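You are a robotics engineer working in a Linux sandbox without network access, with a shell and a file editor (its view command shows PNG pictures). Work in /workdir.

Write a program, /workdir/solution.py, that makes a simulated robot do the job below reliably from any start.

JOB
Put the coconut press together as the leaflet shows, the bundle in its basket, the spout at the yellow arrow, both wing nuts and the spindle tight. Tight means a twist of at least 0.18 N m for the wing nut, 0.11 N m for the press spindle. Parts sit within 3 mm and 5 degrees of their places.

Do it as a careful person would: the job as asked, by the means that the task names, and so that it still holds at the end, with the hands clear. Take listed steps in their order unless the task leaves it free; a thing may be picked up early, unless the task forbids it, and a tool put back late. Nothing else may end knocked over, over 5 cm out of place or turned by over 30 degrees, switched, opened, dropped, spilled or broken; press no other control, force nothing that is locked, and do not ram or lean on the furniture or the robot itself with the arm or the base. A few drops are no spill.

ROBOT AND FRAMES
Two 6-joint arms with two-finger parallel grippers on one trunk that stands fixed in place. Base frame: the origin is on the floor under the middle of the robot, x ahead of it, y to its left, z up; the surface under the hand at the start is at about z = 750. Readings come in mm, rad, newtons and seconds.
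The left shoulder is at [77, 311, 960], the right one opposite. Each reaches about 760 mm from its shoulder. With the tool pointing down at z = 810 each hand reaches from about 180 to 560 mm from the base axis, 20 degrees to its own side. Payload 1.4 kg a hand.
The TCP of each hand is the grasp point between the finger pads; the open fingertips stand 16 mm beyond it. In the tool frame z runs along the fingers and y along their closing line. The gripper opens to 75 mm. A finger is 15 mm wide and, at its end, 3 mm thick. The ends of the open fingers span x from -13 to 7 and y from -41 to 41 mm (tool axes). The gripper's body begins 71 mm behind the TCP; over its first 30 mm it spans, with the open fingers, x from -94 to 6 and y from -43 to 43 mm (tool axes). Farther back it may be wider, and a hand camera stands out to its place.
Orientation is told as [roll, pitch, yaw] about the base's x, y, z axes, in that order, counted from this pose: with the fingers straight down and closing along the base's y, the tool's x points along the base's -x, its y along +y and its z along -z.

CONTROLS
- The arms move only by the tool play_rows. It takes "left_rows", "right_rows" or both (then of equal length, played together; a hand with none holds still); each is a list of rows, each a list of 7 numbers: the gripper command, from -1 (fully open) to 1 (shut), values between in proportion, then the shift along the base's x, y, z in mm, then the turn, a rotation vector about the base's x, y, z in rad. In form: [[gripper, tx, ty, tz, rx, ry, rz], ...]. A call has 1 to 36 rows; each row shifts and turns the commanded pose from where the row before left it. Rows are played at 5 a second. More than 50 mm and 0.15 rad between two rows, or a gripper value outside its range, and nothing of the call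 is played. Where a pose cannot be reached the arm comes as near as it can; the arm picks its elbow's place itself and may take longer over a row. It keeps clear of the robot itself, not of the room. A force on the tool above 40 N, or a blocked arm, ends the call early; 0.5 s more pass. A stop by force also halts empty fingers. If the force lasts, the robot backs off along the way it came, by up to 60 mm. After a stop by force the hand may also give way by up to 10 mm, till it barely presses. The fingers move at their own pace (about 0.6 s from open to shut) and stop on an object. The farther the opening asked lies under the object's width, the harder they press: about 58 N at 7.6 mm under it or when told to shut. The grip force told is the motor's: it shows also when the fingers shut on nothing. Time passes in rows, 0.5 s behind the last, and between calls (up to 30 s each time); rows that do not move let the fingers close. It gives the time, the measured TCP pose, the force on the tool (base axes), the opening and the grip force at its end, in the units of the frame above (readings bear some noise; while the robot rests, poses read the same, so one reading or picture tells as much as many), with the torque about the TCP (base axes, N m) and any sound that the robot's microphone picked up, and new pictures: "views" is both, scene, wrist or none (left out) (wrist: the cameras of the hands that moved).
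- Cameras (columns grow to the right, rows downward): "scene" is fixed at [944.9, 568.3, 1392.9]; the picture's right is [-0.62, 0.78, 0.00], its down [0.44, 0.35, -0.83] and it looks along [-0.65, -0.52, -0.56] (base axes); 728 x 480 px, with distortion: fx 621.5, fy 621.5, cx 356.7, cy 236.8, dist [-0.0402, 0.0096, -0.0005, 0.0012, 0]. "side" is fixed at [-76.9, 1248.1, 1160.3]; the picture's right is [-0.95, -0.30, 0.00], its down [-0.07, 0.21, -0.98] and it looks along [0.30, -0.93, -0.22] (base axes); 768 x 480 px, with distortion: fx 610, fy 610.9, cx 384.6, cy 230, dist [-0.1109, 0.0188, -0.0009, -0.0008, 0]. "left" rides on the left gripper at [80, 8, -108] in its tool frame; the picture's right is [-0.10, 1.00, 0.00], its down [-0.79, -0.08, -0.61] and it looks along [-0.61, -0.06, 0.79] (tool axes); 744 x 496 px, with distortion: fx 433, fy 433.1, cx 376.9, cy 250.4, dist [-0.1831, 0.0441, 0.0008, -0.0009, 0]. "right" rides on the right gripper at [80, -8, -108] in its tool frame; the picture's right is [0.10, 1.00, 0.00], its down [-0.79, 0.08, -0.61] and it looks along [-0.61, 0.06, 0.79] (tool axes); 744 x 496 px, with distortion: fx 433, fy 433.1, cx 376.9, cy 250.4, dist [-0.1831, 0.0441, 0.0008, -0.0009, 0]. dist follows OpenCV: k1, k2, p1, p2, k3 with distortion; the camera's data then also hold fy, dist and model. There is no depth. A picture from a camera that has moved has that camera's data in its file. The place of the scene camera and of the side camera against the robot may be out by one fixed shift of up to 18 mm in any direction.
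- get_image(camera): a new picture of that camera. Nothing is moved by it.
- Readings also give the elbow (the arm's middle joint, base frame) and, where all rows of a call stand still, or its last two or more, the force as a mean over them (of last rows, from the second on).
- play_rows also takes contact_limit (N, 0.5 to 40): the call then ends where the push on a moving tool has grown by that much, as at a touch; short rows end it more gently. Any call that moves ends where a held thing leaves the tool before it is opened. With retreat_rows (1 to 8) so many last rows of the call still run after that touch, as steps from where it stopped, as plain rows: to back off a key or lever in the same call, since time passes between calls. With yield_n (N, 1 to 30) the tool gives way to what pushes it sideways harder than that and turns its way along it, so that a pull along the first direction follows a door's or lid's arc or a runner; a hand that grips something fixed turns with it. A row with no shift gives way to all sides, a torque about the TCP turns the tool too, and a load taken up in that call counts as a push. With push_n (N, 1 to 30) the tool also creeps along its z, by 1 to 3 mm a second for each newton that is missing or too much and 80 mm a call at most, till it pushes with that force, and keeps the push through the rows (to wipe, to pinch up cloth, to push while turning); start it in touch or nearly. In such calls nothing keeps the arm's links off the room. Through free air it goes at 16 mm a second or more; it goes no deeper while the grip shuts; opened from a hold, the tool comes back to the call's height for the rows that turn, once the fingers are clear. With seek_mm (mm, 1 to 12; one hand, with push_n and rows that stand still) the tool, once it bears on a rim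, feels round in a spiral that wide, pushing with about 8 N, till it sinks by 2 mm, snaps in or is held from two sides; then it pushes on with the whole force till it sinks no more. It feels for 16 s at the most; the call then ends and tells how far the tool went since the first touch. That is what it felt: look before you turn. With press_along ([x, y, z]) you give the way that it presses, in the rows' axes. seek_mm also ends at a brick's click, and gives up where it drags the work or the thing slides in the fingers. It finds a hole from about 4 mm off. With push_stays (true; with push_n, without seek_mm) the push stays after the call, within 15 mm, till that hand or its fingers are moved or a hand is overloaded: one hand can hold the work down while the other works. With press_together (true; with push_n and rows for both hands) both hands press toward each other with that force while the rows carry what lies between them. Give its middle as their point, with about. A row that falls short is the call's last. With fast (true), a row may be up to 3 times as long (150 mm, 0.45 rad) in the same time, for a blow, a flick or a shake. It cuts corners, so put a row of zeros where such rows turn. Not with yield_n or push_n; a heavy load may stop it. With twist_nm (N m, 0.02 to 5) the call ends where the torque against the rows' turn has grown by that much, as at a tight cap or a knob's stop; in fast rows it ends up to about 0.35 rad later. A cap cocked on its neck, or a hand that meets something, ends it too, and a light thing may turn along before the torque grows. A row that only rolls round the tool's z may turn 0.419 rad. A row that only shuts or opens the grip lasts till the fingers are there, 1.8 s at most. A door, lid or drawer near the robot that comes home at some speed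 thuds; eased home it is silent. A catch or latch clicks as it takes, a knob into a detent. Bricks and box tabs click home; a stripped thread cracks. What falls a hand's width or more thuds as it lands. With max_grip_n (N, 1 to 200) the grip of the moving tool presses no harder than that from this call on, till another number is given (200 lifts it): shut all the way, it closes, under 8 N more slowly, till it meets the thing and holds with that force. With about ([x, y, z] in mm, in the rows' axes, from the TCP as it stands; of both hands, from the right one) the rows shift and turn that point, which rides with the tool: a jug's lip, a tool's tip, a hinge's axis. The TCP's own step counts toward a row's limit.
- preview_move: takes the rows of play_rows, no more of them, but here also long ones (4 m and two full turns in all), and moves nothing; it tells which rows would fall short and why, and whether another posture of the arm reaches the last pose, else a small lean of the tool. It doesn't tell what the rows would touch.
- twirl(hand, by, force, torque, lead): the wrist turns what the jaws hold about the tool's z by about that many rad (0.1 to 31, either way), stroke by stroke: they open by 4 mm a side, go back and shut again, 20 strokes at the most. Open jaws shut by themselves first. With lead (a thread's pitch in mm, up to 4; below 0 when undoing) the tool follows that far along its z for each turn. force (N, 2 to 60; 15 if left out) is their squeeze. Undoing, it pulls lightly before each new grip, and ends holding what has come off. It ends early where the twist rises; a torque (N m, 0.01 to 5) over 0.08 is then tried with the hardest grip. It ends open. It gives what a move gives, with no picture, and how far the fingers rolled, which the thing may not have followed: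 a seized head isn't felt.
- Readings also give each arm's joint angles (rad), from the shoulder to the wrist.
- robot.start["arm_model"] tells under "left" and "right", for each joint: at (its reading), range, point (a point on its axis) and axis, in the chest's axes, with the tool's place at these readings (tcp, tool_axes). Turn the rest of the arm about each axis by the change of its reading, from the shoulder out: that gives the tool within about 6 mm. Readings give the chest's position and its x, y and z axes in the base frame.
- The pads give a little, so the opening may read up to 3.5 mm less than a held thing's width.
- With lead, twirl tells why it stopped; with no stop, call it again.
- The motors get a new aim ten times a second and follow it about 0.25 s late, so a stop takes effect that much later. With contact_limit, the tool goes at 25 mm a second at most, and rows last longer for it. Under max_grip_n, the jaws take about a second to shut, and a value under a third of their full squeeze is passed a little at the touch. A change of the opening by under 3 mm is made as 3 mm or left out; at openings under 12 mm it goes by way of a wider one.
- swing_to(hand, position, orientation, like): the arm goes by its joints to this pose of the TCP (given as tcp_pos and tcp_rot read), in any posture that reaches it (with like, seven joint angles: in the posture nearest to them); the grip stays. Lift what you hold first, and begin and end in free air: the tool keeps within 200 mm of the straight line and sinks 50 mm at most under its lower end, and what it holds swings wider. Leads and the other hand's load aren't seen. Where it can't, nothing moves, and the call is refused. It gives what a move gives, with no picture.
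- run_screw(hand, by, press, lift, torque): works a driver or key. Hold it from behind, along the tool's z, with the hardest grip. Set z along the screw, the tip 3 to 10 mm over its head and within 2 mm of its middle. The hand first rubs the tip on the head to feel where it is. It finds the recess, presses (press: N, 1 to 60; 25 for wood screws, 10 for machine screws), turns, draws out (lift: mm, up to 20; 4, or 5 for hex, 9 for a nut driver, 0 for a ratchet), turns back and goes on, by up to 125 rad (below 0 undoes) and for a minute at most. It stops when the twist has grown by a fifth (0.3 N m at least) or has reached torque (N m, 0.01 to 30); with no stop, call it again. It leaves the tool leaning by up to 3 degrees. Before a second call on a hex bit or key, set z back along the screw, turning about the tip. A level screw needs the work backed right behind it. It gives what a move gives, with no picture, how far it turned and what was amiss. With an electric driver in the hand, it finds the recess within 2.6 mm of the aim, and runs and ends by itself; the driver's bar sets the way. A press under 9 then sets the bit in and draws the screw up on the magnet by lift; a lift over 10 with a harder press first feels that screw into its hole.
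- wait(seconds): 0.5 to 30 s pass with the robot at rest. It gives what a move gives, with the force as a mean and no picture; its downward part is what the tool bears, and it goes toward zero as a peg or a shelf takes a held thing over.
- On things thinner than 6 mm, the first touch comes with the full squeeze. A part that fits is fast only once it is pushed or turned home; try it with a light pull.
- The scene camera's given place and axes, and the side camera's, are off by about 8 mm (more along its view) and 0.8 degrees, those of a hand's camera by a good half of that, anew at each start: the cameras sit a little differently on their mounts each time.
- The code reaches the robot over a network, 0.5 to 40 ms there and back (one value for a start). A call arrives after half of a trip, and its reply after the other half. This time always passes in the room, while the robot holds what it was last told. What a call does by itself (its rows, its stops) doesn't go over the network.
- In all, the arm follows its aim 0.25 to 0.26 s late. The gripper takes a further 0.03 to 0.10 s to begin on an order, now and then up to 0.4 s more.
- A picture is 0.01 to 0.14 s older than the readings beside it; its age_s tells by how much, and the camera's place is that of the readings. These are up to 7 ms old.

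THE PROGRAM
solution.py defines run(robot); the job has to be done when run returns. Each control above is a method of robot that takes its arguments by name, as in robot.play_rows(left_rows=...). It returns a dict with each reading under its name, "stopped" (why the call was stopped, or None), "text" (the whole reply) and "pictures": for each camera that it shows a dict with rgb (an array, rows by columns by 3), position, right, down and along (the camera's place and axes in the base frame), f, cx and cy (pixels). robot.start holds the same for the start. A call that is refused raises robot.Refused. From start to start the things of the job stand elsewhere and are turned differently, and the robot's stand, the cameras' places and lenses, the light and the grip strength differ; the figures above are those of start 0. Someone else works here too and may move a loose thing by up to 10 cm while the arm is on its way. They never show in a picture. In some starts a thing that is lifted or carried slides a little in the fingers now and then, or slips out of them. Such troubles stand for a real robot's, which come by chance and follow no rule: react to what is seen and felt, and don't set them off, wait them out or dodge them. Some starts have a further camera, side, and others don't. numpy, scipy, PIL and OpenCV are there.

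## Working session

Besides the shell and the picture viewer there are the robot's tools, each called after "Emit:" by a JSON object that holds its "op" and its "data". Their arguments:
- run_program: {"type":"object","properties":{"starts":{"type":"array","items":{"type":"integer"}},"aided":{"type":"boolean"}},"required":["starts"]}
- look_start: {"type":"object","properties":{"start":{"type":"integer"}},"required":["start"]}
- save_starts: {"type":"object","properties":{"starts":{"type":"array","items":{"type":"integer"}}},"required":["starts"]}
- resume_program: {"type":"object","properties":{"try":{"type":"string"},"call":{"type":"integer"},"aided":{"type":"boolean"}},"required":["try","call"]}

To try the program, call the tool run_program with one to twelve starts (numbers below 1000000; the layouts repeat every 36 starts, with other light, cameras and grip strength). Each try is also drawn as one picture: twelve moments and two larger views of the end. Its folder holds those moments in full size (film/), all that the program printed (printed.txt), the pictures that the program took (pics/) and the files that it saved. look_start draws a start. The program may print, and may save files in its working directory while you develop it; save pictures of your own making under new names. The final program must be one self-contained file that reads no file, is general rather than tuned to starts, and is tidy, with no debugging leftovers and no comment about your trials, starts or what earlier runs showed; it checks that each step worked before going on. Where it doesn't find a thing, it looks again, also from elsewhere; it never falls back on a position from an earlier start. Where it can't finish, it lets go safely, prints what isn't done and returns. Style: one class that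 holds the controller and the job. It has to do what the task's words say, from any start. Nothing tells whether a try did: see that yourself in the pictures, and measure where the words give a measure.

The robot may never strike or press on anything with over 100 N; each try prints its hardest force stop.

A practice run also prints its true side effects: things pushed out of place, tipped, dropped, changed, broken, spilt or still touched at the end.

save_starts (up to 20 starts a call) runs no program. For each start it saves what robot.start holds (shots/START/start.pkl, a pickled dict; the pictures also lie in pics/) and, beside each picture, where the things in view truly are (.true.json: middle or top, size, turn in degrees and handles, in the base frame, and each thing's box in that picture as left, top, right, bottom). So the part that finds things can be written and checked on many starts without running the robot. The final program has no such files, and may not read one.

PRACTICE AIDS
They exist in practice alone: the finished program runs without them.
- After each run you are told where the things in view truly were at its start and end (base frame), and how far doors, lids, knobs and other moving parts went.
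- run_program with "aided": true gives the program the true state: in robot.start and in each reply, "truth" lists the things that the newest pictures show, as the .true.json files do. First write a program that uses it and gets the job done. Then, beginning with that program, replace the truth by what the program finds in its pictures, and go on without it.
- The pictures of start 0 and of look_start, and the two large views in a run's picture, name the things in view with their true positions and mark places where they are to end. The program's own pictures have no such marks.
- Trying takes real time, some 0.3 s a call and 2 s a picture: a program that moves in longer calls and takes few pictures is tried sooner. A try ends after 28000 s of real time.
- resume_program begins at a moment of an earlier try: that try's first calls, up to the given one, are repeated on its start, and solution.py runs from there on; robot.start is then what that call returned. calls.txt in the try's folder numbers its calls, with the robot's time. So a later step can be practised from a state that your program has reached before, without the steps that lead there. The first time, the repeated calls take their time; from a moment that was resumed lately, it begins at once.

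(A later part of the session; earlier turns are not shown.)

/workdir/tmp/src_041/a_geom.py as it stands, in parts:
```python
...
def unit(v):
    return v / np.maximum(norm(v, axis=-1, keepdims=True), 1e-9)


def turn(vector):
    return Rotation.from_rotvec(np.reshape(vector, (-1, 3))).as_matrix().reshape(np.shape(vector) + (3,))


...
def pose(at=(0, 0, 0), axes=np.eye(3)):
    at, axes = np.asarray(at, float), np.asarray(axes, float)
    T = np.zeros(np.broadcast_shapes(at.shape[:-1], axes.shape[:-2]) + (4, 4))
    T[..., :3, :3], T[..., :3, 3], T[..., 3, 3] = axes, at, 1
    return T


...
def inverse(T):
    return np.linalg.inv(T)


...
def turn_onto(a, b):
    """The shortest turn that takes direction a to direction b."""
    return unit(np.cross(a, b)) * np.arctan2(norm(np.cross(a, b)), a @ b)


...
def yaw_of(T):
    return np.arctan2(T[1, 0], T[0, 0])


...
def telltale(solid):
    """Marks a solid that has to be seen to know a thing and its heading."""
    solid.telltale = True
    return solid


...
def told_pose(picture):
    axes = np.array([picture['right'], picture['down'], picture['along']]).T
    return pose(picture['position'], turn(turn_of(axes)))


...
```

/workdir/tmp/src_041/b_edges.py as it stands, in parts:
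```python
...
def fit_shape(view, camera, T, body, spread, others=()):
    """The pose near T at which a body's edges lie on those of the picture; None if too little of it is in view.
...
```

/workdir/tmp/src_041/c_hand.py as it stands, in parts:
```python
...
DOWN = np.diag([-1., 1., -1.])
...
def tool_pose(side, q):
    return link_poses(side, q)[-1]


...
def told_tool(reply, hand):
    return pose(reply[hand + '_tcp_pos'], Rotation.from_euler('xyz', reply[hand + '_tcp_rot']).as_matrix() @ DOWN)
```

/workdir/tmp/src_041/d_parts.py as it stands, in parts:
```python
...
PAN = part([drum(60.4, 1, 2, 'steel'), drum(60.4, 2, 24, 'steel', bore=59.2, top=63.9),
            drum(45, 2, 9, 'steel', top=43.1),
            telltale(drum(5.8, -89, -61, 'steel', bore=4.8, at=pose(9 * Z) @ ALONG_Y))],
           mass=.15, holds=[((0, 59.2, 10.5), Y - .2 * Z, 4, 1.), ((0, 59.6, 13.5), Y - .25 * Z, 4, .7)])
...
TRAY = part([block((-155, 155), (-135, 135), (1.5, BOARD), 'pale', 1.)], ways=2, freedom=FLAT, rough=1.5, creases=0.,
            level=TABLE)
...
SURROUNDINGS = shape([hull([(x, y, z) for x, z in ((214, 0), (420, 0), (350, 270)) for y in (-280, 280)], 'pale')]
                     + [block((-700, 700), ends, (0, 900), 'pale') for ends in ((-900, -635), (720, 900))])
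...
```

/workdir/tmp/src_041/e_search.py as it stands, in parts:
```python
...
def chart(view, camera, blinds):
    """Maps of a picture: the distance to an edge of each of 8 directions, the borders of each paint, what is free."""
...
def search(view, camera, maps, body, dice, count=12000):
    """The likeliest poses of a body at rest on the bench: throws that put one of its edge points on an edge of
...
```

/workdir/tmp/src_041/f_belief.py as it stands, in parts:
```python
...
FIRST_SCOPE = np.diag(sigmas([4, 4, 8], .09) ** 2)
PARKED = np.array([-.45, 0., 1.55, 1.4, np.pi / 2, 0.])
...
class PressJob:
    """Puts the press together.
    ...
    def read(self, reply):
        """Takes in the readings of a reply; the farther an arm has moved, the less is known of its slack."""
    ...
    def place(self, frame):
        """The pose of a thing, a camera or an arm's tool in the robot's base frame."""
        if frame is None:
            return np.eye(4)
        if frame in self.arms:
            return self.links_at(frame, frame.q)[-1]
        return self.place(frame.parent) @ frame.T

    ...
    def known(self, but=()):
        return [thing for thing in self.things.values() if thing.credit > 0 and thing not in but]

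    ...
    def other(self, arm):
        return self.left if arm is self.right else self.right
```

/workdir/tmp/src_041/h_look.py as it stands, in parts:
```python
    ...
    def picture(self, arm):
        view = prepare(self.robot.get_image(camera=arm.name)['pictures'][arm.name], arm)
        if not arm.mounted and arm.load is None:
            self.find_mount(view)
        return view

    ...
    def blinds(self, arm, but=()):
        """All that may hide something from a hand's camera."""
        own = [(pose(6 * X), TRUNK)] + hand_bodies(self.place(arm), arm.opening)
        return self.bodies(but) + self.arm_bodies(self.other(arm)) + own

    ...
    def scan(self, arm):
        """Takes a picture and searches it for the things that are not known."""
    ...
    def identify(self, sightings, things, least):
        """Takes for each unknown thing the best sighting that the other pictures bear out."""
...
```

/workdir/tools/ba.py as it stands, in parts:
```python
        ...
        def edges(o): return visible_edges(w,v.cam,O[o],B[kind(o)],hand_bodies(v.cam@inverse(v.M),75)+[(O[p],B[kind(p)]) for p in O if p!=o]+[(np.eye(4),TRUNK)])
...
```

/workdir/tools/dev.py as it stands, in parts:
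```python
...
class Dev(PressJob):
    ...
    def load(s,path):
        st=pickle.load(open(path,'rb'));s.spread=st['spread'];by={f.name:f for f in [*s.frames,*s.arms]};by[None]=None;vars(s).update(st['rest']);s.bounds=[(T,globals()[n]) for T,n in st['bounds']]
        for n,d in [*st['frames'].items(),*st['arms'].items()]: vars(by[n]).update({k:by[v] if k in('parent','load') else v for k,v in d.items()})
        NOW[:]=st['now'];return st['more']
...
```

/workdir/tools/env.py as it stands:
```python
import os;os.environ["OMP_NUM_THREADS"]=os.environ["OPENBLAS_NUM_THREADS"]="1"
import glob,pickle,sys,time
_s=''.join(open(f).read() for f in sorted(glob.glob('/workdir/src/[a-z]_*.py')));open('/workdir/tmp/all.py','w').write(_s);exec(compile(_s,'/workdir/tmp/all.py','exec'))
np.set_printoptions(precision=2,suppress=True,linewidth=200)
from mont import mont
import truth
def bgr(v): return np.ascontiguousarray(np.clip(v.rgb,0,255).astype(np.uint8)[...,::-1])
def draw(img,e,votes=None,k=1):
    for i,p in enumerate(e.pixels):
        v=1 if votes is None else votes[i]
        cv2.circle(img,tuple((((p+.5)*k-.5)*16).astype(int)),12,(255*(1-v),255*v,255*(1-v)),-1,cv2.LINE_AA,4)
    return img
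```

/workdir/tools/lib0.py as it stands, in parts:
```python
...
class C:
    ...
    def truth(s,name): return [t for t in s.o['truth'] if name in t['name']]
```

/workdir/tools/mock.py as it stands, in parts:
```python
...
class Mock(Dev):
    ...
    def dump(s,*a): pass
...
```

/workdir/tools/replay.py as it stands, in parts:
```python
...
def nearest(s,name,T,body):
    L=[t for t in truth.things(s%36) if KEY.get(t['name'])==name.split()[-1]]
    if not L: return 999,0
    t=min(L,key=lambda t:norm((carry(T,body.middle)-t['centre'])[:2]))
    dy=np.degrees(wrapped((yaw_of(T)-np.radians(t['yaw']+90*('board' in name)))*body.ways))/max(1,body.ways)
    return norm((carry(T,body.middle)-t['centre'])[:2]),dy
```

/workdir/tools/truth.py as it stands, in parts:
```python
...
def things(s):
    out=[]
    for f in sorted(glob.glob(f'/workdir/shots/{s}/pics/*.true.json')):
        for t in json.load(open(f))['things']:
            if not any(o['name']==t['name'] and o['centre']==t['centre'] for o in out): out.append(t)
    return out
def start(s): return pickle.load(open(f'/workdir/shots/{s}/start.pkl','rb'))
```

```bash
cd /workdir; cat src/i_grasp.py src/j_fit.py src/l_job.py
```

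```text
    # ------------------------------------------------------------ taking and putting down

    def merits(self, arm, thing, poses, grips, rise, widest=RELEASE - 5, back=APPROACH, grace=0.):
        """How well (0 to 1) the arm could hold the thing at each pose by each grip, lift it and draw back from it."""
        tools = (poses[:, None] @ grips.tool).reshape(-1, 4, 4)
        openings = np.tile(np.minimum(grips.opening, widest), len(poses))
        bodies, merit, least = self.bodies([thing]), 1. * (tools[:, 2, 2] < .6), .3 - grace
        stages = [(lift, 0) for lift in np.linspace(rise, 0, int(rise / 25) + 2)]
        stages += [(0, back), (0, back / 2)] if back else []
        for with_room, (lift, back), opening in product((False, True), stages, np.unique(openings)):
            rows = np.flatnonzero((merit > 0) & (openings == opening))
            for some in np.array_split(rows, len(rows) // 1000 + 1) if len(rows) else ():
                q = self.posture_for(arm, raised(tools[some], lift) @ pose(-back * Z))
                ease = ramp(self.room(arm, q, bodies, opening), least, 4) if with_room else ramp(leeway(q), .03, .3)
                merit[some] = np.minimum(merit[some], ease)
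        return (merit * ramp(-tools[:, 2, 2], -.6, 1.)).reshape(len(poses), len(grips.tool))

    def spare_places(self, thing, count=80):
        """Poses in which the thing could be put down on a free part of a board; one that lies need not stand yet."""
        body, boards = thing.shape, [self.place(board) for board in self.things.values() if board.shape is TRAY]
        rests, now = body.rests[:1], self.place(thing)
        if has_fallen(body, now):
            rests, count = body.rests[poise(body, body.rests) > poise(body, now) - .3], 3 * count
        spots = self.dice.uniform(-1, 1, (5 * count, 3)) * (TRAY.half - body.half[0] - 8) * [1, 1, 0] + BOARD * Z
        poses = np.array(boards)[self.dice.integers(len(boards), size=len(spots))] @ pose(spots)
        rests = self.dice.choice((rests[:, None] @ about_z(circle(body.ways or 12))).reshape(-1, 4, 4), len(spots))
        rests = pose(-carry(rests, [body.middle])[:, 0] * [1, 1, 0]) @ rests
        poses = poses @ about_z(self.dice.uniform(0, 2 * np.pi, len(spots))) @ rests
        others = [(T, other) for T, other in self.bodies([thing]) + self.bounds if other is not TRAY]
        return poses[clearance(others, carry(poses, body.skin)) > 15][:count]

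    def best_plan(self, thing, taking, goals, rise, enough):
        """The arm and the grip for the thing, and where to put it down first if no grip serves both ends.

        taking tells how well each arm can take it by each grip."""
        grips = grips_of(thing.shape)

        def best(arm, merit, count, poses, rise):
            order = np.argsort(-merit * self.dice.uniform(.3, 1, len(merit)))
            rows = order[:np.clip(np.count_nonzero(merit), 1, count)]
            both = merit[rows] * self.merits(arm, thing, poses, subset(grips, rows), rise)
            return both.max(1), rows[both.argmax(1)]

        plans = [Record(merit=merit, arm=arm, row=row, stopover=None) for arm, merits in zip(self.arms, taking)
                 for merit, row in zip(*best(arm, merits, 500, goals, rise))]
        if max(plan.merit for plan in plans) < enough:
            places = self.spare_places(thing)
            onward = np.max([best(arm, self.merits(arm, thing, goals, grips, rise).max(0) * grips.worth, 120, places,
                                  LIFT)[0] for arm in self.arms], 0)
            hope = .02 * (1.1 + poise(thing.shape, places))
            for arm, merits in zip(self.arms, taking):
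                merit, rows = best(arm, merits, 60, places, LIFT)
                merit = .5 * np.minimum(merit, onward + hope * merit ** .3)
                k = merit.argmax()
                plans.append(Record(merit=merit[k], arm=arm, row=rows[k], stopover=places[k]))
        return max(plans, key=lambda plan: plan.merit)

    def plan_grip(self, thing, goals, rise, lift, enough):
        """How to take the thing, or None; if no plain grip will do, with less room or with the hand askew."""
        here, best = self.place(thing)[None], Record(merit=0.)
        for grace, slant in ((0, SLANTS[0]), *product([2.5], SLANTS)):
            grips = slanted(grips_of(thing.shape), slant)
            taking = grips.worth * [self.merits(arm, thing, here, grips, lift, 75, grace=grace)[0] for arm in self.arms]
            if taking.max() > best.merit:
                plan = self.best_plan(thing, taking, goals, rise, enough)
                plan.grip = subset(grips, plan.row)
                best = max(best, plan, key=lambda plan: plan.merit)
            if best.merit > .015 or (taking.max() > .05 and best.merit > 0):
                break
        return best if best.merit > 0 else None

    def still_there(self, arm, thing, T):
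        """Looks whether the thing is still at this pose."""
        if self.look_at(arm, thing) is False:
            self.lose(thing)
        step = step_between(T, self.place(thing))
        return thing.credit > 0 and norm(step[:3]) < 10 and norm(step[3:]) < .25

    def take(self, arm, thing, grip):
        """Shuts the hand on the thing; tells whether it has it."""
        self.park(self.other(arm))
        planned, arm.grip = self.place(thing), grip.opening
        if self.travel(arm, self.posture_for(arm, planned @ grip.tool @ pose(-APPROACH * Z))):
            distrust(thing.shape, grip)
            return False
        if not self.still_there(arm, thing, planned):
            return False
        self.glide(arm, self.place(thing) @ grip.tool)
        self.doubt(thing, 1, .02)
        there = self.look(arm, [thing])[0] is not False
        if there and self.miss(arm, self.place(thing) @ grip.tool) > 2.5:
            self.glide(arm, self.place(thing) @ grip.tool)
        if there and self.miss(arm, self.place(thing) @ grip.tool) < 7:
            gentle = 8 + 150 * thing.shape.mass if has_fallen(thing.shape, planned) else np.inf
            self.set_grip(arm, 0, 4, max_grip_n=min(thing.shape.squeeze, gentle))
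            if max(grip.width - 6, .3 * grip.width) < arm.opening < grip.opening - 9:
                self.attach(thing, arm)
                thing.T = about_pads(grip.slant) @ thing.T
                arm.held, arm.hold = min(arm.opening, grip.width), grip
                return True
        self.draw_back(arm, grip.opening)
        distrust(thing.shape, grip)
        return False

    def check_load(self, arm):
        """Looks how the load sits in the fingers."""
        thing, view = arm.load, self.picture(arm)
        swivels = np.vstack([np.outer([0, -1, -.5], arm.hold.slant), self.dice.normal(size=(20, 3)) * [.2, .5, .2]])
        self.refit(view, thing, about_pads(swivels) @ thing.T, sigmas(3, .08), .05)
        self.doubt(thing, 2, .06)
        self.track(view, thing)

    def draw_back(self, arm, opening):
        self.set_grip(arm, opening)
        self.glide(arm, self.place(arm) @ pose(-APPROACH * Z))

    def let_go(self, arm, parent=None, resting=True):
        """Opens the hand and draws it back; if the load rests on something, the arm eases off first."""
        thing = arm.load
        if resting:
            self.play(arm, np.tile(arm.q + np.clip(arm.aim - arm.q, -FRICTION / 2, FRICTION / 2), (2, 1)))
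        self.attach(thing, parent)
        self.draw_back(arm, min(arm.hold.opening, RELEASE))
        self.doubt(thing, 1.5, .03)

    def held_merits(self, arm, poses, rise):
        """The merits of the present grip for bringing the load to each of these poses."""
        grip = Record(tool=inverse(arm.load.T)[None], opening=np.array([arm.hold.opening]))
        return self.merits(arm, arm.load, poses, grip, rise, grace=3.3)[:, 0]

    def bring(self, arm, T):
        """Carries the load to this pose; tells whether it got there."""
        cut = self.travel(arm, np.clip(self.posture_for(arm, T @ inverse(arm.load.T)), LOWEST, HIGHEST))
        self.check_load(arm)
        return cut is None

    def put_down(self, arm, T=None):
        """Sets the load down on a board: at this pose if the grip allows it, or else wherever it does."""
        thing = arm.load
        self.park(self.other(arm))
        for count in range(4):
            if T is None or count > 1 or self.held_merits(arm, T[None], LIFT)[0] <= 0:
                places = self.spare_places(thing, 200)
                T = places[self.held_merits(arm, places, LIFT).argmax()]
            if self.bring(arm, raised(T, LIFT)):
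                self.glide(arm, raised(T, -3.) @ inverse(thing.T), .25)
                break
        else:
            height = carry(self.place(thing), thing.shape.skin)[:, 2].min() - TABLE
            self.glide(arm, raised(self.place(arm), -height), .1, contact_limit=8)
        self.let_go(arm)
        self.doubt(thing, 3, .1)
        self.look(arm, [thing])

    def park(self, arm):
        if norm(arm.q - PARKED) > .15:
            self.travel(arm, PARKED)

    def fetch(self, thing, seats, rise):
        """Gets the thing into a hand that can bring it to one of these seats; gives the arm and the seat."""
        enough = .1
        for _ in range(10):
            arm = thing.parent
            if arm not in self.arms:
                self.inspect(thing)
                lift = rise if thing.parent is self.base else LIFT
                plan = self.plan_grip(thing, self.place(self.base) @ seats, rise, lift, enough)
                if plan is None:
                    self.lose(thing)
                    raise InterruptedError
                arm = plan.arm
                if not self.take(arm, thing, plan.grip):
                    continue
                self.glide(arm, raised(self.place(arm), lift))
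                self.check_load(arm)
                if plan.stopover is not None:
                    self.put_down(arm, plan.stopover)
                    enough /= 5
                    continue
            merits = self.held_merits(arm, self.place(self.base) @ seats, rise)
            if merits.max() > 0:
                return arm, seats[merits.argmax()]
            distrust(thing.shape, arm.hold)
            self.put_down(arm)
        raise RuntimeError(f'the {thing.name} could not be picked up')

    # ------------------------------------------------------------ fitting parts

    def press_parts(self):
        return [self.base] + [thing for thing in self.known() if thing.parent is self.base]

    def watch(self, arm, points, sweep):
        """Brings the other hand's camera to where it sees these points from the side, clear of these tool poses."""
        watcher, own = self.other(arm), unit(points.mean(0) - self.place(arm.camera)[:3, 3])
        shun = [(T, HAND_SPACE) for T in sweep]
        q = self.viewpoint(watcher, points, 190 + .5 * norm(np.ptp(points, axis=0)), self.press_parts() + [arm.load],
                           lambda rays: -1.5 * (rays @ own) ** 2 - 2 * (rays[:, 2] + .45) ** 2, shun)
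        if q is not None:
            watcher.grip = 75.
            self.travel(watcher, q)

    def look_twice(self, arm, shift, rotation):
        """Looks with both cameras at the press and at the load, which may have slid by about so much."""
        self.doubt(arm.load, shift, rotation)
        self.doubt(self.base, .3, .003)
        seen = [self.look(viewer, self.press_parts() + [arm.load], arm.load) for viewer in (arm, self.other(arm))]
        if seen[0][0] is False and not seen[1][0] and self.base.credit < .6:
            raise InterruptedError
        if not (seen[0][-1] or seen[1][-1]):
            self.check_load(arm)

    def hover(self, arm, seat, height, within):
        """Holds the load this high over its seat, as both cameras see it; tells whether the grip allows that."""
        for _ in range(5):
            self.look_twice(arm, .4, .01)
            if not self.can_seat(arm, seat):
                return False
            target = raised(self.place(self.base) @ seat, height) @ inverse(arm.load.T)
            miss = self.miss(arm, target)
            if miss > 4:
                self.glide(arm, raised(target, min(miss / 2, 8)), .3)
                self.glide(arm, target, .3)
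            self.arrive(arm, target, -Z, within, 6)
            if miss < 2.5:
                break
        return True

    def can_seat(self, arm, seat):
        return arm.load is not None and self.held_merits(arm, (self.place(self.base) @ seat)[None], LIFT)[0] > 0

    def offset(self, thing, seat):
        """How far the thing is from a seat on the base: sideways, and upward."""
        T = inverse(self.place(self.base) @ seat) @ self.place(thing)
        return np.array([norm(T[:2, 3]), T[2, 3]])

    def lower(self, arm, by, pace):
        """Goes straight on down with the same lead of the aim."""
        self.drive(arm, self.line(arm, raised(self.place(arm), -by)), pace, arm.aim - arm.q)

    def shake(self, arm, seat, height):
        """Eases off a load that has caught at this height over its seat, and jiggles it about the right line."""
        shifts = self.dice.normal(np.outer(height + np.linspace(3, -4, 8), Z), np.linspace([4, 4, 0], 0, 8))
        tools = pose(shifts) @ self.place(self.base) @ seat @ inverse(arm.load.T)
        self.drive(arm, np.clip(self.posture_for(arm, tools), LOWEST, HIGHEST), .15)

    def sink(self, arm, seat, top):
        """Lowers the load from this height; it goes on pressing only if the load has gone in."""
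        self.lower(arm, min(top + 4, 16), .1)
        before = np.inf
        for _ in range(6 if top > 20 else 2):
            height = self.offset(arm.load, seat)[1]
            if not 1.3 < height < max(top - 7, 4):
                return
            if height > max(4, .5 * before):
                self.shake(arm, seat, height)
            self.lower(arm, self.offset(arm.load, seat)[1] + 4, .3 if height > 30 else .2)
            before = height

    def set_in(self, arm, seat, step):
        """Lines the load up and lowers it; lets go if it has gone home, and else lifts it again."""
        thing = arm.load
        if all(self.hover(arm, seat, height, step.within) for height in step.hovers) and not step.drop:
            self.sink(arm, seat, step.hovers[-1])
            self.look_twice(arm, 1.5, .03)
        if all(self.offset(thing, seat) < step.slack):
            self.let_go(arm, self.base, resting=not step.drop)
            thing.T = raised(thing.T, -step.drop)
            for viewer in self.arms:
                self.look(viewer, self.press_parts(), thing)
        else:
            self.glide(arm, raised(self.place(arm), step.hovers[0] + 14 - self.offset(thing, seat)[1]))

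    def sits(self, step):
        """Whether a step's part is believed to be in its place."""
        thing = self.things[step.name]
        return (thing.parent is self.base and all(self.offset(thing, step.seats[0]) - .8 < step.slack)
                and lean_of(thing.T) < step.lean
                and (thing.shape.ways != 1 or abs(yaw_of(thing.T)) < (.08 if thing.seated else .04)))

    def fit(self, step):
        """Puts a step's part in its place."""
        thing, rise = self.things[step.name], step.hovers[0] + 14
        arm, seat = self.fetch(thing, raised(step.seats, step.drop), rise)
        goal = self.place(self.base) @ seat
        if self.bring(arm, raised(goal, rise)):
            self.watch(arm, carry(raised(goal, rise - 18), guides_of(thing.shape)),
                       raised(goal, np.linspace(0, rise, 3)) @ inverse(thing.T))
            for _ in range(4):
                if self.can_seat(arm, seat):
                    self.set_in(arm, seat, step)
            if self.can_seat(arm, seat):
                distrust(thing.shape, arm.hold)
                self.put_down(arm)

    # ------------------------------------------------------------ the steps in their order

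    def better_place_for_base(self):
        """Where to slide the base, along the line of its rods, if one is too far off to have a nut turned on it."""
        poses = self.place(self.base) @ pose(np.outer(sorted(np.arange(-130, 131, 5), key=abs), X))
        rods = carry(poses, RODS[:, :3, 3])
        reach = np.min([norm((rods - shoulder(arm.side))[..., :2], axis=-1) for arm in self.arms], 0).max(1)
        free = clearance(self.bodies(self.press_parts()), carry(poses, BASE.skin))
        goal = poses[np.argmin(np.maximum(reach, SCREWING_REACH) + 1000 * (free < min(4, free[0])))]
        return goal if reach[0] > SCREWING_REACH + 25 and norm((goal - poses[0])[:3, 3]) > 28 else None

    def pull_base_near(self):
        self.find(self.base)
        goal = self.better_place_for_base()
        if goal is None or any(arm.load for arm in self.arms):
            return
        plan = self.plan_grip(self.base, goal[None], 0, 0, 0)
        if plan and self.take(plan.arm, self.base, plan.grip):
            for _ in range(2):
                left = (goal - self.place(self.base))[:3, 3] * [1, 1, 0]
                with suppress(self.robot.Refused):
                    if norm(left) > 6:
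                        self.glide(plan.arm, pose(left + 10 * unit(left) + 22 * Z) @ self.place(plan.arm), .25)
            self.let_go(plan.arm)
            T = self.place(self.base)
            self.assume(self.base, pose([*T[:2, 3], TABLE]) @ about_z(yaw_of(T)), sigmas([6, 6, .1], [.001, .001, .1]))
            self.inspect(self.base)

    def look_in_seat(self, step):
        """Looks at a part that is on the press, or that was lost over its seat and may have fallen into it."""
        thing = self.things[step.name]
        middle = carry(self.place(self.base) @ step.seats[0], thing.shape.middle)
        if thing.parent is None and thing.last is not None and norm((thing.last - middle)[:2]) < 20:
            if thing.credit <= 0:
                self.assume(thing, step.seats[0], sigmas(3, .05), self.base)
            self.attach(thing, self.base)
        if thing.parent is self.base:
            thing.credit = 1.
            self.inspect(thing)

    def do_step(self, step):
        thing = self.things[step.name]
        for _ in range(7):
            with suppress(InterruptedError, self.robot.Refused):
                thing.seated = False
                self.pull_base_near()
                self.look_in_seat(step)
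                if not self.sits(step):
                    self.fit(step)
                thing.seated = self.sits(step)
                if thing.seated and (not step.torque or self.screw(step)):
                    return
        raise RuntimeError(f'the {thing.name} does not ' + ('get tight' if self.sits(step) else 'go into its place'))

    def stand_clear(self):
        for arm in self.arms * 2:
            with suppress(InterruptedError, self.robot.Refused):
                if arm.load:
                    self.put_down(arm)
                self.park(arm)

    def run(self):
        done = []
        try:
            self.survey()
            for step in STEPS:
                self.do_step(step)
                done.append(step.name)
            self.inspect(self.base)
        except (RuntimeError, self.robot.Refused) as trouble:
            print(f'Stopped because {trouble}.')
        undone = [step.name for step in STEPS if not (step.name in done and self.sits(step))]
        print('Not done: ' + ', '.join(undone) + '.' if undone else 'The press is together and tight.')
        self.stand_clear()


def run(robot):
    PressJob(robot).run()
```

Emit:
{"op": "save_starts", "data": {"starts": [152]}}

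```text
shots/152: start.pkl, pics/000_scene.true.json, pics/000_right.true.json, pics/000_left.true.json, pics/000_side.true.json
```

```bash
cd /workdir; md5sum solution.py; cat tools/truth.py; grep -n -A6 "def told_pose\|def told_tool\|def lens_of" src/*.py; cat src/g_move.py
```

```text
ada7b95797eb4f9dbcfd427c7cb49f11  solution.py
import json,glob,pickle
def things(s):
    out=[]
    for f in sorted(glob.glob(f'/workdir/shots/{s}/pics/*.true.json')):
        for t in json.load(open(f))['things']:
            if not any(o['name']==t['name'] and o['centre']==t['centre'] for o in out): out.append(t)
    return out
def start(s): return pickle.load(open(f'/workdir/shots/{s}/start.pkl','rb'))
src/a_geom.py:273:def lens_of(picture):
src/a_geom.py-274-    return np.r_[picture['f'], picture.get('fy', picture['f']), picture['cx'], picture['cy'],
src/a_geom.py-275-                 picture.get('dist', np.zeros(5))]
src/a_geom.py-276-
src/a_geom.py-277-
src/a_geom.py:278:def told_pose(picture):
src/a_geom.py-279-    axes = np.array([picture['right'], picture['down'], picture['along']]).T
src/a_geom.py-280-    return pose(picture['position'], turn(turn_of(axes)))
src/a_geom.py-281-
src/a_geom.py-282-
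src/a_geom.py-283-def sample(image, pixels):
src/a_geom.py-284-    flat = np.asarray(pixels, np.float32).reshape(-1, 2)
--
src/c_hand.py:124:def told_tool(reply, hand):
src/c_hand.py-125-    return pose(reply[hand + '_tcp_pos'], Rotation.from_euler('xyz', reply[hand + '_tcp_rot']).as_matrix() @ DOWN)

    # ------------------------------------------------------------ moving

    def play(self, arm, aims, **options):
        """Plays a row for each commanded posture; tells why the rows were cut short, or None."""
        step = step_between(*tool_pose(arm.side, np.array([arm.aim, aims[0]])))
        extra = int(max(norm(step[:3]) / 45, norm(step[3:]) / .14))
        aims = np.vstack([np.linspace(arm.aim, aims[0], extra + 2)[1:], aims[1:]])
        for first in range(0, len(aims), 36):
            chunk = np.vstack([arm.aim, aims[first:first + 36]])
            poses = tool_pose(arm.side, chunk)
            rows = [[1 - arm.grip / 37.5, *step_between(A, B).tolist()] for A, B in zip(poses, poses[1:])]
            self.read(self.robot.play_rows(**{arm.name + '_rows': rows}, **options))
            cut = self.reply['stopped'] or ('a row fell short' if 'short' in self.reply['text'] else None)
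            arm.aim = arm.q.copy() if cut else chunk[-1]
            if arm.load and arm.grip == 0 and ('left the tool' in str(cut) or arm.opening < max(.3 * arm.held - 1, .6)):
                self.lose(arm.load)
                raise InterruptedError
            if cut:
                return cut
        return None

    def drive(self, arm, path, pace=1., lead=None, spin=None, **options):
        """Moves through postures, starting and ending gently. The aim leads by what friction holds back.

        pace is the speed as a share of that of plain rows; spin is the same for turning, where that differs."""
        knots, spin = np.vstack([arm.q, path]), spin or pace
        fine = between(knots, np.linspace(0, len(knots) - 1, 16 * len(knots) - 15))
        if lead is None:
            senses = accumulate(np.diff(fine, axis=0) / .003, lambda a, b: np.clip(a + b, -1, 1), initial=np.zeros(6))
            lead = FRICTION * np.array(list(senses)) + self.burden(arm, fine)
        fine = np.vstack([arm.aim, (fine + lead)[1:]])
        poses = tool_pose(arm.side, fine)
        shifts = norm(np.diff(poses[:, :3, 3], axis=0), axis=1) / 44 / pace
        turns = norm(turn_of(poses[1:, :3, :3] @ np.swapaxes(poses[:-1, :3, :3], 1, 2)), axis=1) / .135 / spin
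        swings = np.abs(np.diff(fine, axis=0)) / .22 / np.repeat([min(spin, 1.2), spin], 3)
        effort = np.r_[0, np.cumsum(np.max([shifts, turns, swings.max(1)], 0))]
        count = int(effort[-1]) + 4
        speeds = np.minimum(1, np.minimum(np.arange(1, count + 1) / 2, np.arange(count, 0, -1) / 4))
        where = np.interp(np.cumsum(speeds) / speeds.sum() * effort[-1], effort, np.arange(len(fine)))
        return self.play(arm, between(fine, where), fast=spin > 1, **options)

    def burden(self, arm, q):
        """The lead of the aim that bears the weight of what the hand holds."""
        return arm_statics(arm.side, q)[0][..., 2] / STIFFNESS * (arm.load.shape.mass * 9.81e-3 if arm.load else 0)

    def line(self, arm, target):
        start = self.place(arm)
        step = step_between(start, target)
        count = int(max(norm(step[:3]) / 12, norm(step[3:]) / .1)) + 1
        path = self.posture_for(arm, nudged(start, np.outer(np.arange(1, count + 1) / count, step)))
        return np.clip(path, LOWEST, HIGHEST)

    def glide(self, arm, target, pace=.35, **options):
        """Moves the tool along a straight line."""
        return self.drive(arm, self.line(arm, target), pace, **options)

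    def arrive(self, arm, target, way, within, tries=4):
        """Backs off a little and comes in again along the way, until the tool is this close to the target.

        Every joint arrives from the same side each time, so that its friction repeats and can be allowed for."""
        goal, before = self.posture_for(arm, np.array([target, pose(-3 * way) @ target]))
        lead = arm.aim - arm.q
        rub = lead - self.burden(arm, goal)
        heading = np.sign(np.where(np.abs(goal - before) > .001, goal - before, rub))
        lead = np.where(heading * rub > .3 * FRICTION, lead, lead - rub + heading * FRICTION)
        for _ in range(tries):
            back = np.outer([1, 1, .55, .2, 0], heading * (2 * FRICTION + .014))
            if not within < self.miss(arm, target) < 15 or self.play(arm, goal + lead - back):
                break
            lead = lead + .6 * np.clip(goal - arm.q, -.015, .015)
        return self.miss(arm, target)

    def miss(self, arm, target):
        """How far (mm) the tool, or the leading end of its load, is from the target; a load's height counts less."""
        tool = self.place(arm)
        points = carry(arm.load.T, guides_of(arm.load.shape)) if arm.load else np.zeros((1, 3))
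        shifts = (carry(target, points) - carry(tool, points)) * [1, 1, .3 if arm.load else 1]
        return max(norm(shifts, axis=1).max(), 30 * norm(step_between(tool, target)[3:]))

    def set_grip(self, arm, opening, rows=1, **options):
        arm.grip = float(np.clip(opening, 0, 75))
        self.play(arm, np.tile(arm.aim, (rows, 1)), **options)

    def room(self, arm, q, bodies, opening=None, cargo=np.zeros((0, 3))):
        """For each posture, the room that the arm has, with points (tool frame) that it carries."""
        middles, radii = hand_balls(max(arm.opening, arm.grip) if opening is None else opening)
        links = self.links_at(arm, q)
        points = np.concatenate([carry(links[-1], np.vstack([middles, cargo]))]
                                + [carry(links[i], balls) for i, balls in LINK_BALLS.items()], 1)
        radii = np.r_[radii, np.zeros(len(cargo)), np.full(sum(map(len, LINK_BALLS.values())), LINK_RADIUS)]
        room = np.minimum(clearance(bodies + self.bounds, points, radii), (points[..., 2] - radii).min(1) - TABLE)
        middles, radii = hand_balls(75)
        guarded = carry(tool_pose(arm.side, q), middles)  # the robot's own guard goes by its readings and an open hand
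        return np.minimum(room, clearance([(np.eye(4), TRUNK)], guarded, radii, 34.) - 4)

    def obstacles(self, arm, but=()):
        return self.bodies([arm.load, *but]) + self.arm_bodies(self.other(arm))

    def travel(self, arm, goal):
        """Moves to a posture by way of two others, chosen for a short path with much room.

        If it does not get there, it backs off to where it has more room, and tells why."""
        bodies = self.obstacles(arm)
        cargo = carry(arm.load.T, arm.load.shape.skin) if arm.load else np.zeros((0, 3))
        ends = np.array([arm.q, goal])
        room_at_ends = self.room(arm, ends, bodies, cargo=cargo)

        def length(a, b):
            return norm((a - b) * [400, 400, 300, 200, 160, 110], axis=-1)

        def cost(a, b):
            q = np.linspace(a, b, int(length(a, b) / 12) + 2)
            room = self.room(arm, q, bodies, cargo=cargo)
            least = np.minimum(5, (room_at_ends - 1.5 + (length(q[:, None], ends) / 60) ** 2).min(1))
            return length(a, b) * np.mean(1 + ((30 - room) / 9) ** 2) if all(room > least) else np.inf

        def stops(end, count, reach):
            tool = tool_pose(arm.side, end)
            inward = unit((shoulder(arm.side) - tool[:3, 3]) * [1, 1, 0])
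            shares = self.dice.uniform([.1, -.15, 0], [1, .6, .4], (count, 3)) * self.dice.uniform(.2, 1, (count, 1))
            near = posture(arm.side, pose(reach * shares @ [Z, inward, -tool[:3, 2]]) @ tool)
            near = np.clip(near + self.dice.normal(size=near.shape) * (reach - 220) / 1000, LOWEST, HIGHEST)
            return np.vstack([end, near]), np.array([0] + [cost(end, q) + 20 for q in near])

        cut = 'no free path'
        for reach in (220, 350, 500):
            (firsts, costs_in), (seconds, costs_out) = (stops(end, 12, reach) for end in ends)
            spans = length(firsts[:, None], seconds)
            bounds = costs_in[:, None] + costs_out + spans
            best, path = np.inf, None
            for rank, (i, j) in enumerate(zip(*np.unravel_index(np.argsort(bounds, axis=None), bounds.shape))):
                if bounds[i, j] * (1 + rank / 100) >= best:
                    break
                total = bounds[i, j] - spans[i, j] + cost(firsts[i], seconds[j])
                if total < best:
                    best, path = total, np.array([firsts[i], seconds[j], goal])
            if path is not None:
                cut = self.drive(arm, path, .7 if arm.load else 1.)
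                break
        if cut:
            near = np.clip(arm.q + self.dice.uniform(-.08, .08, (80, 6)), LOWEST, HIGHEST)
            self.drive(arm, near[self.room(arm, near, bodies, cargo=cargo).argmax()], .3)
        else:  # rows are steps, so only where the arm ends up tells where its command stands
            arm.aim = arm.aim + .7 * np.clip(arm.q - goal, -.03, .03)
        return cut
```

```bash
cd /workdir/tools; cat > rp.py <<'E'
# replay a plain run's pictures (no logs): survey, then the further pictures as scans
from replay import *
import json,env
run,s=sys.argv[1],int(sys.argv[2])
st=truth.start(s if os.path.exists(f'/workdir/shots/{s}') else s%36)
class R(Fake):
    def __init__(x): x.start=st
r=R();j=PressJob(r)
mount={h:inverse(told_tool(st,h))@told_pose(st['pictures'][h]) for h in('left','right')}
rep={k:v for k,v in st.items() if k!='pictures'}
def setp(h,T):
    rep[h+'_tcp_pos']=T[:3,3];rep[h+'_tcp_rot']=Rotation.from_matrix(T[:3,:3]@DOWN).as_euler('xyz')
_f=env.fit_shape
def fs(view,camera,T,body,spread,others=()):
    f=_f(view,camera,T,body,spread,others)
    if body is PAN and spread is FIRST_SCOPE and f: print('     pan guess',T[:2,3].round(),'yaw %.0f'%np.degrees(yaw_of(T)),'match %.2f margin %.2f tell %.2f n %d'%(f.match,f.margin,f.telltale,f.edges.telltale.sum()))
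    return f
env.fit_shape=fs
S=[]
F=[f for f in sorted(glob.glob(f'/workdir/runs/{run}_start{s}/pics/*.png')) if '/000_' not in f][:int(sys.argv[3]) if len(sys.argv)>3 else 99]
for n,f in enumerate(F):
    h=f.split('_')[-1][:-4];pic=json.load(open(f[:-3]+'json'));pic['rgb']=cv2.imread(f)[...,::-1]
    arm=getattr(j,h);o=j.other(arm);setp(o.name,tool_pose(o.side,PARKED));setp(h,told_pose(pic)@inverse(mount[h]));j.read(dict(rep));r.pic=pic
    print(f[-14:]);new=j.scan(arm);S+=new
    for x in new:
        if x.shape is PAN: print('   SIGHTING',x.middle.round(),'%.2f'%x.merit)
    if n==11:
        boards=[t for t in j.things.values() if t.shape is TRAY];j.identify(S,[j.base]+boards,.6)
        right,left=sorted((j.place(b)[:3,3] for b in boards),key=lambda p:p[1])
        j.bench=pose((left+right)/2,turn(turn_onto(Y,unit(left-right))*Z));j.bounds=[(j.bench,SURROUNDINGS)]
        j.identify(S,j.things.values(),.58);S=[]
        print({t.name:j.place(t)[:2,3].round().tolist() for t in j.known()})
    if n>11: j.identify(S,j.things.values(),max(.5,.8-.05*(n-12)))
    if n>=11 and j.things['pan'].credit>0: print('pan known',j.place(j.things['pan'])[:3,3],np.degrees(yaw_of(j.place(j.things['pan']))));break
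E
python3 rp.py 042 152
```

```text
s/005_left.png
     pan guess [596. 343.] yaw 113 match 0.63 margin 0.27 tell 0.00 n 0
     pan guess [597. 341.] yaw 1 match 0.58 margin 0.22 tell 0.12 n 17
     pan guess [347. 804.] yaw 159 match 0.18 margin -0.18 tell 0.18 n 12
     pan guess [365. 781.] yaw 154 match 0.24 margin -0.12 tell 0.11 n 10
     pan guess [363. 781.] yaw 154 match 0.24 margin -0.12 tell 0.11 n 10
     pan guess [417. 308.] yaw -125 match 0.52 margin 0.16 tell 0.27 n 19
   SIGHTING [407. 315. 768.] 0.40
s/008_left.png
     pan guess [607. 339.] yaw 107 match 0.61 margin 0.25 tell 0.30 n 13
     pan guess [607. 338.] yaw -41 match 0.63 margin 0.27 tell 0.00 n 1
     pan guess [610. 354.] yaw 112 match 0.62 margin 0.26 tell 0.17 n 11
     pan guess [ 59. 600.] yaw -110 match 0.21 margin -0.15 tell 0.13 n 13
     pan guess [ 58. 600.] yaw -10 match 0.22 margin -0.14 tell 0.31 n 24
   SIGHTING [619. 343. 768.] 0.95
s/011_left.png
     pan guess [622. 342.] yaw 117 match 0.61 margin 0.25 tell 0.26 n 11
     pan guess [616. 339.] yaw 109 match 0.60 margin 0.24 tell 0.16 n 10
     pan guess [616. 339.] yaw -165 match 0.60 margin 0.24 tell 0.00 n 8
     pan guess [615. 338.] yaw -129 match 0.62 margin 0.26 tell 0.05 n 3
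     pan guess [614. 335.] yaw 3 match 0.58 margin 0.22 tell 0.08 n 23
     pan guess [387. 332.] yaw -178 match 0.43 margin 0.07 tell 0.19 n 12
   SIGHTING [633. 347. 768.] 0.98
s/014_left.png
     pan guess [390. 326.] yaw -169 match 0.48 margin 0.12 tell 0.09 n 12
     pan guess [388. 329.] yaw 168 match 0.48 margin 0.12 tell 0.04 n 13
     pan guess [388. 326.] yaw -70 match 0.40 margin 0.04 tell 0.10 n 17
     pan guess [390. 329.] yaw 90 match 0.40 margin 0.04 tell 0.06 n 18
     pan guess [211. 142.] yaw 27 match 0.27 margin -0.09 tell 0.08 n 19
     pan guess [211. 136.] yaw -21 match 0.29 margin -0.07 tell 0.12 n 18
s/017_left.png
     pan guess [405. 347.] yaw -13 match 0.57 margin 0.21 tell 0.28 n 24
     pan guess [407. 346.] yaw -116 match 0.65 margin 0.29 tell 0.00 n 0
     pan guess [404. 326.] yaw -92 match 0.32 margin -0.04 tell 0.05 n 8
   SIGHTING [402. 335. 768.] 0.52
s/020_left.png
     pan guess [247. -79.] yaw -127 match 0.14 margin -0.22 tell 0.11 n 15
     pan guess [213.  52.] yaw -87 match 0.34 margin -0.02 tell 0.00 n 0
/024_right.png
     pan guess [ 752. -196.] yaw 3 match 0.30 margin -0.06 tell 0.05 n 22
     pan guess [ 569. -257.] yaw -9 match 0.21 margin -0.15 tell 0.47 n 23
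     pan guess [ 749. -202.] yaw 6 match 0.30 margin -0.06 tell 0.02 n 14
     pan guess [ 640. -459.] yaw 84 match 0.16 margin -0.20 tell 0.12 n 9
     pan guess [ 638. -469.] yaw 84 match 0.13 margin -0.23 tell 0.02 n 9
/027_right.png
/030_right.png
     pan guess [ 774. -193.] yaw 124 match 0.25 margin -0.11 tell 0.39 n 13
     pan guess [ 775. -194.] yaw 19 match 0.25 margin -0.11 tell 0.07 n 15
     pan guess [ 774. -179.] yaw -89 match 0.28 margin -0.08 tell 0.26 n 27
     pan guess [ 778. -170.] yaw 92 match 0.27 margin -0.09 tell 0.13 n 11
/033_right.png
     pan guess [ 774. -138.] yaw 81 match 0.34 margin -0.02 tell 0.09 n 10
     pan guess [ 191. -113.] yaw 140 match 0.32 margin -0.04 tell 0.20 n 18
     pan guess [ 772. -138.] yaw -55 match 0.31 margin -0.05 tell 0.22 n 28
     pan guess [ 196. -120.] yaw 10 match 0.33 margin -0.03 tell 0.25 n 25
     pan guess [ 768. -171.] yaw 100 match 0.25 margin -0.11 tell 0.07 n 13
     pan guess [ 761. -179.] yaw 147 match 0.26 margin -0.10 tell 0.22 n 15
/036_right.png
     pan guess [ 765. -170.] yaw 114 match 0.32 margin -0.04 tell 0.42 n 11
     pan guess [781.  70.] yaw -5 match 0.28 margin -0.08 tell 0.28 n 23
     pan guess [187. -79.] yaw -95 match 0.36 margin 0.00 tell 0.00 n 0
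     pan guess [ 754. -174.] yaw 127 match 0.32 margin -0.04 tell 0.21 n 11
     pan guess [ 765. -171.] yaw 74 match 0.31 margin -0.05 tell 0.02 n 12
     pan guess [188. -79.] yaw 140 match 0.34 margin -0.02 tell 0.22 n 18
/039_right.png
     pan guess [191. -50.] yaw 84 match 0.43 margin 0.07 tell 0.16 n 27
     pan guess [766. -77.] yaw -6 match 0.22 margin -0.14 tell 0.60 n 16
     pan guess [618. 350.] yaw 120 match 0.53 margin 0.17 tell 0.26 n 13
{'base': [513.0, 94.0], 'first board': [548.0, -217.0], 'second board': [522.0, 414.0], 'pan': [618.0, 350.0], 'basket': [385.0, 317.0], 'plate': [511.0, 522.0], 'first tube': [636.0, -126.0], 'second tube': [642.0, -186.0], 'beam': [513.0, -319.0], 'spindle': [638.0, -371.0], 'first nut': [479.0, -164.0], 'second nut': [364.0, -211.0]}
pan known [617.89 350.45 753.11] 117.88029458793824
```

```bash
cd /workdir/tools; nproc; cat > rp2.py <<'E'
# pan sightings (with and without spout) in the survey pictures of plain runs
from replay import *
import json,env
from multiprocessing import Pool
def one(a):
    d,seed,most=a;s=int(d.split('start')[-1])
    st=truth.start(s if os.path.exists(f'/workdir/shots/{s}') else s%36)
    class R(Fake):
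        def __init__(x): x.start=st
    r=R();j=PressJob(r);j.dice=np.random.default_rng(seed)
    mount={h:inverse(told_tool(st,h))@told_pose(st['pictures'][h]) for h in('left','right')}
    rep={k:v for k,v in st.items() if k!='pictures'}
    def setp(h,T): rep[h+'_tcp_pos']=T[:3,3];rep[h+'_tcp_rot']=Rotation.from_matrix(T[:3,:3]@DOWN).as_euler('xyz')
    out=[]
    for n,f in enumerate([f for f in sorted(glob.glob(d+'/pics/*.png'),key=lambda f:int(f.split('/')[-1].split('_')[0])) if '/000_' not in f][:most]):
        h=f.split('_')[-1][:-4];pic=json.load(open(f[:-3]+'json'));pic['rgb']=cv2.imread(f)[...,::-1]
        arm=getattr(j,h);o=j.other(arm);setp(o.name,tool_pose(o.side,PARKED));setp(h,told_pose(pic)@inverse(mount[h]));j.read(dict(rep));r.pic=pic
        view=j.picture(arm);camera=j.place(arm.camera);blinds=j.blinds(arm);maps=chart(view,camera,blinds);body=PAN
        for T,merit in search(view,camera,maps,body,j.dice):
            if merit<=.4: continue
            fit=fit_shape(view,camera,T,body,FIRST_SCOPE,blinds)
            if fit and fit.margin>0:
                merit+=fit.margin*min(fit.shown,.8*fit.edges.weight.sum()/body.radius)-.05*max(fit.surprise-2,0)
                e,dy=nearest(s,'pan',T,body);out.append((n,e,dy,merit,fit.telltale,*T[:2,3]))
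    return s,seed,np.array(out)
if __name__=='__main__':
    jobs=[('/workdir/runs/042_start152',k,36) for k in range(6)]+[(d,1,12) for d in sorted(glob.glob('/workdir/runs/04[12]_start*'))+sorted(glob.glob('/workdir/runs/03[47]_start*'))]
    res=[]
    for s,seed,o in Pool(os.cpu_count()).imap(one,jobs):
        res.append((s,seed,o))
        if not len(o): print(s,'none');continue
        true=o[:,1]<40;tell=o[:,4]>.22;sv=o[:,0]<12
        def b(m):
            if not m.any(): return '   -          '
            x=o[m][o[m][:,3].argmax()];return '%2d m%.2f dy%4.0f'%(m.sum(),x[3],x[2])
        print(s,seed,'true+spout',b(true&tell&sv),'| true,no spout',b(true&~tell&sv),'| false+spout',b(~true&tell)[:8],'| false,no',b(~true&~tell)[:8],('| later: true+spout '+b(true&tell&~sv)+' no '+b(true&~tell&~sv))*bool((~sv).any()),flush=True)
    pickle.dump(res,open('/workdir/tmp/pan_sightings.pkl','wb'))
E
time python3 rp2.py
```

```text
2
152 0 true+spout  1 m0.94 dy -10 | true,no spout  9 m0.97 dy  -2 | false+spout 19 m0.73 | false,no 25 m0.79 | later: true+spout  5 m1.01 dy  -1 no 18 m0.96 dy  62
152 1 true+spout  1 m0.96 dy  -9 | true,no spout  6 m0.98 dy -10 | false+spout 10 m0.76 | false,no 27 m0.79 | later: true+spout  1 m0.81 dy  -2 no 19 m1.01 dy  -1
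152 2 true+spout  1 m0.96 dy  -9 | true,no spout  8 m0.99 dy 116 | false+spout 16 m0.73 | false,no 27 m0.79 | later: true+spout  4 m1.01 dy  -2 no 16 m0.95 dy  61
152 3 true+spout  1 m0.68 dy  -9 | true,no spout 10 m0.98 dy   1 | false+spout 15 m0.73 | false,no 29 m0.78 | later: true+spout  4 m1.02 dy  -1 no 18 m0.96 dy-102
152 4 true+spout    -           | true,no spout  7 m0.98 dy  -9 | false+spout 14 m0.74 | false,no 35 m0.79 | later: true+spout  3 m1.01 dy  -2 no 15 m0.96 dy  62
152 5 true+spout    -           | true,no spout  9 m0.98 dy -10 | false+spout 13 m0.73 | false,no 33 m0.79 | later: true+spout  4 m1.02 dy  -1 no 16 m0.95 dy-131
132 1 true+spout  8 m1.33 dy  -2 | true,no spout 11 m1.26 dy-150 | false+spout  2 m0.61 | false,no  2 m0.54 
133 1 true+spout  3 m1.32 dy   2 | true,no spout  3 m1.33 dy   1 | false+spout    -     | false,no  1 m0.39 
134 1 true+spout  7 m1.32 dy   2 | true,no spout  7 m1.22 dy  60 | false+spout  2 m0.59 | false,no  2 m0.51 
135 1 true+spout  4 m1.40 dy   3 | true,no spout  6 m1.14 dy -45 | false+spout  2 m0.54 | false,no  4 m0.80 
136 1 true+spout  7 m1.21 dy   5 | true,no spout  7 m1.07 dy-169 | false+spout  2 m0.53 | false,no  1 m0.45 
137 1 true+spout  8 m1.12 dy   0 | true,no spout  6 m1.09 dy 117 | false+spout    -     | false,no  8 m0.52 
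138 1 true+spout  5 m1.36 dy  -8 | true,no spout  5 m1.27 dy-128 | false+spout  3 m0.81 | false,no  4 m1.10 
139 1 true+spout  4 m1.23 dy   6 | true,no spout  8 m1.19 dy  34 | false+spout  5 m0.51 | false,no  4 m0.79 
140 1 true+spout  3 m1.04 dy  -2 | true,no spout  8 m0.96 dy  32 | false+spout  3 m0.53 | false,no  3 m0.45 
141 1 true+spout  4 m1.25 dy  -1 | true,no spout  5 m0.91 dy 177 | false+spout  4 m0.48 | false,no  4 m0.49 
142 1 true+spout  6 m1.16 dy   4 | true,no spout  7 m1.06 dy  54 | false+spout    -     | false,no  1 m0.40 
143 1 true+spout  5 m1.12 dy   3 | true,no spout  6 m1.01 dy  -8 | false+spout    -     | false,no  4 m0.68 
144 1 true+spout  4 m1.23 dy  -3 | true,no spout 11 m1.18 dy-176 | false+spout  1 m0.22 | false,no  2 m0.89 
145 1 true+spout  5 m1.38 dy  -3 | true,no spout  7 m1.27 dy   5 | false+spout  1 m0.49 | false,no  6 m0.52 
146 1 true+spout  3 m1.30 dy  -1 | true,no spout  4 m1.31 dy   6 | false+spout    -     | false,no  2 m0.41 
147 1 true+spout  6 m1.28 dy   5 | true,no spout  5 m0.97 dy  81 | false+spout  2 m0.76 | false,no  7 m0.80 
148 1 true+spout  6 m1.25 dy   0 | true,no spout  5 m1.29 dy   1 | false+spout  3 m0.83 | false,no  3 m0.56 
149 1 true+spout  8 m1.13 dy  -1 | true,no spout  1 m0.95 dy-133 | false+spout  2 m0.47 | false,no  7 m1.03 
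150 1 true+spout  6 m1.04 dy   2 | true,no spout  7 m1.06 dy   2 | false+spout  3 m0.47 | false,no  6 m1.00 
151 1 true+spout  6 m1.21 dy   1 | true,no spout  5 m1.06 dy-126 | false+spout  3 m0.48 | false,no  5 m0.93 
152 1 true+spout  1 m0.96 dy  -9 | true,no spout  6 m0.98 dy -10 | false+spout    -     | false,no  8 m0.55 
153 1 true+spout  6 m1.30 dy  -0 | true,no spout  7 m0.96 dy-141 | false+spout  4 m0.72 | false,no  2 m0.45 
154 1 true+spout  7 m1.09 dy  -2 | true,no spout  9 m0.99 dy -69 | false+spout  4 m0.56 | false,no 14 m0.53 
155 1 true+spout  6 m1.18 dy   1 | true,no spout  3 m1.17 dy -16 | false+spout  1 m0.47 | false,no  4 m0.86 
108 1 true+spout  6 m1.13 dy  -4 | true,no spout  9 m1.16 dy 163 | false+spout    -     | false,no  3 m0.73 
109 1 true+spout  5 m1.33 dy   2 | true,no spout  7 m1.33 dy  -1 | false+spout    -     | false,no  1 m0.47 
110 1 true+spout  3 m1.37 dy  -1 | true,no spout  7 m1.32 dy  -3 | false+spout    -     | false,no  2 m0.44 
111 1 true+spout  8 m1.29 dy   3 | true,no spout  4 m0.97 dy  30 | false+spout  1 m0.63 | false,no 10 m0.79 
112 1 true+spout  5 m1.34 dy   3 | true,no spout  4 m0.95 dy -11 | false+spout    -     | false,no  2 m0.74 
113 1 true+spout  6 m1.16 dy  -1 | true,no spout  2 m1.03 dy-133 | false+spout  1 m0.53 | false,no  7 m0.97 
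114 1 true+spout  4 m1.08 dy  -2 | true,no spout  5 m0.99 dy   0 | false+spout  4 m0.56 | false,no  5 m0.55 
115 1 true+spout  6 m1.22 dy  -2 | true,no spout  5 m1.16 dy-133 | false+spout  1 m0.54 | false,no  9 m0.79 
116 1 true+spout  1 m1.06 dy  -4 | true,no spout 10 m1.04 dy  82 | false+spout  1 m0.53 | false,no  6 m0.66 
117 1 true+spout  5 m1.35 dy  -3 | true,no spout  8 m0.95 dy-142 | false+spout  2 m0.69 | false,no  3 m0.44 
118 1 true+spout  4 m1.10 dy  -1 | true,no spout  5 m1.06 dy -81 | false+spout  3 m0.48 | false,no 19 m0.53 
119 1 true+spout  8 m1.12 dy  -3 | true,no spout  5 m1.09 dy  26 | false+spout  2 m0.43 | false,no  3 m0.75 
120 1 true+spout  6 m1.37 dy   1 | true,no spout 10 m1.30 dy-137 | false+spout    -     | false,no  4 m0.47 
121 1 true+spout  8 m1.29 dy  -6 | true,no spout  2 m1.19 dy 166 | false+spout  1 m0.54 | false,no  6 m1.25 
122 1 true+spout  6 m1.33 dy  -6 | true,no spout  6 m1.21 dy 157 | false+spout  1 m0.57 | false,no  3 m0.56 
123 1 true+spout  3 m1.06 dy 160 | true,no spout  5 m1.07 dy   5 | false+spout  7 m0.99 | false,no 10 m0.77 
124 1 true+spout  5 m1.22 dy   0 | true,no spout  8 m0.97 dy -75 | false+spout  2 m0.61 | false,no 10 m0.90 
125 1 true+spout  5 m1.21 dy   7 | true,no spout  1 m0.92 dy-115 | false+spout  4 m0.97 | false,no  5 m1.00 
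126 1 true+spout  5 m1.18 dy -13 | true,no spout  4 m1.04 dy 178 | false+spout  1 m0.66 | false,no  9 m0.50 
127 1 true+spout  7 m1.11 dy   6 | true,no spout  8 m0.94 dy-168 | false+spout  5 m0.51 | false,no  6 m0.56 
128 1 true+spout  6 m1.12 dy  -1 | true,no spout  5 m1.04 dy-160 | false+spout  2 m0.64 | false,no  4 m0.65 
129 1 true+spout  5 m1.02 dy   2 | true,no spout 12 m1.03 dy -84 | false+spout  5 m0.54 | false,no  4 m0.46 
130 1 true+spout  3 m0.98 dy  -0 | true,no spout  5 m1.02 dy-114 | false+spout  1 m0.56 | false,no 16 m0.90 
131 1 true+spout  8 m1.29 dy  -1 | true,no spout  5 m1.24 dy -42 | false+spout  2 m0.43 | false,no  4 m0.48 
real	5m5.678s
user	9m46.457s
sys	0m3.240s
```

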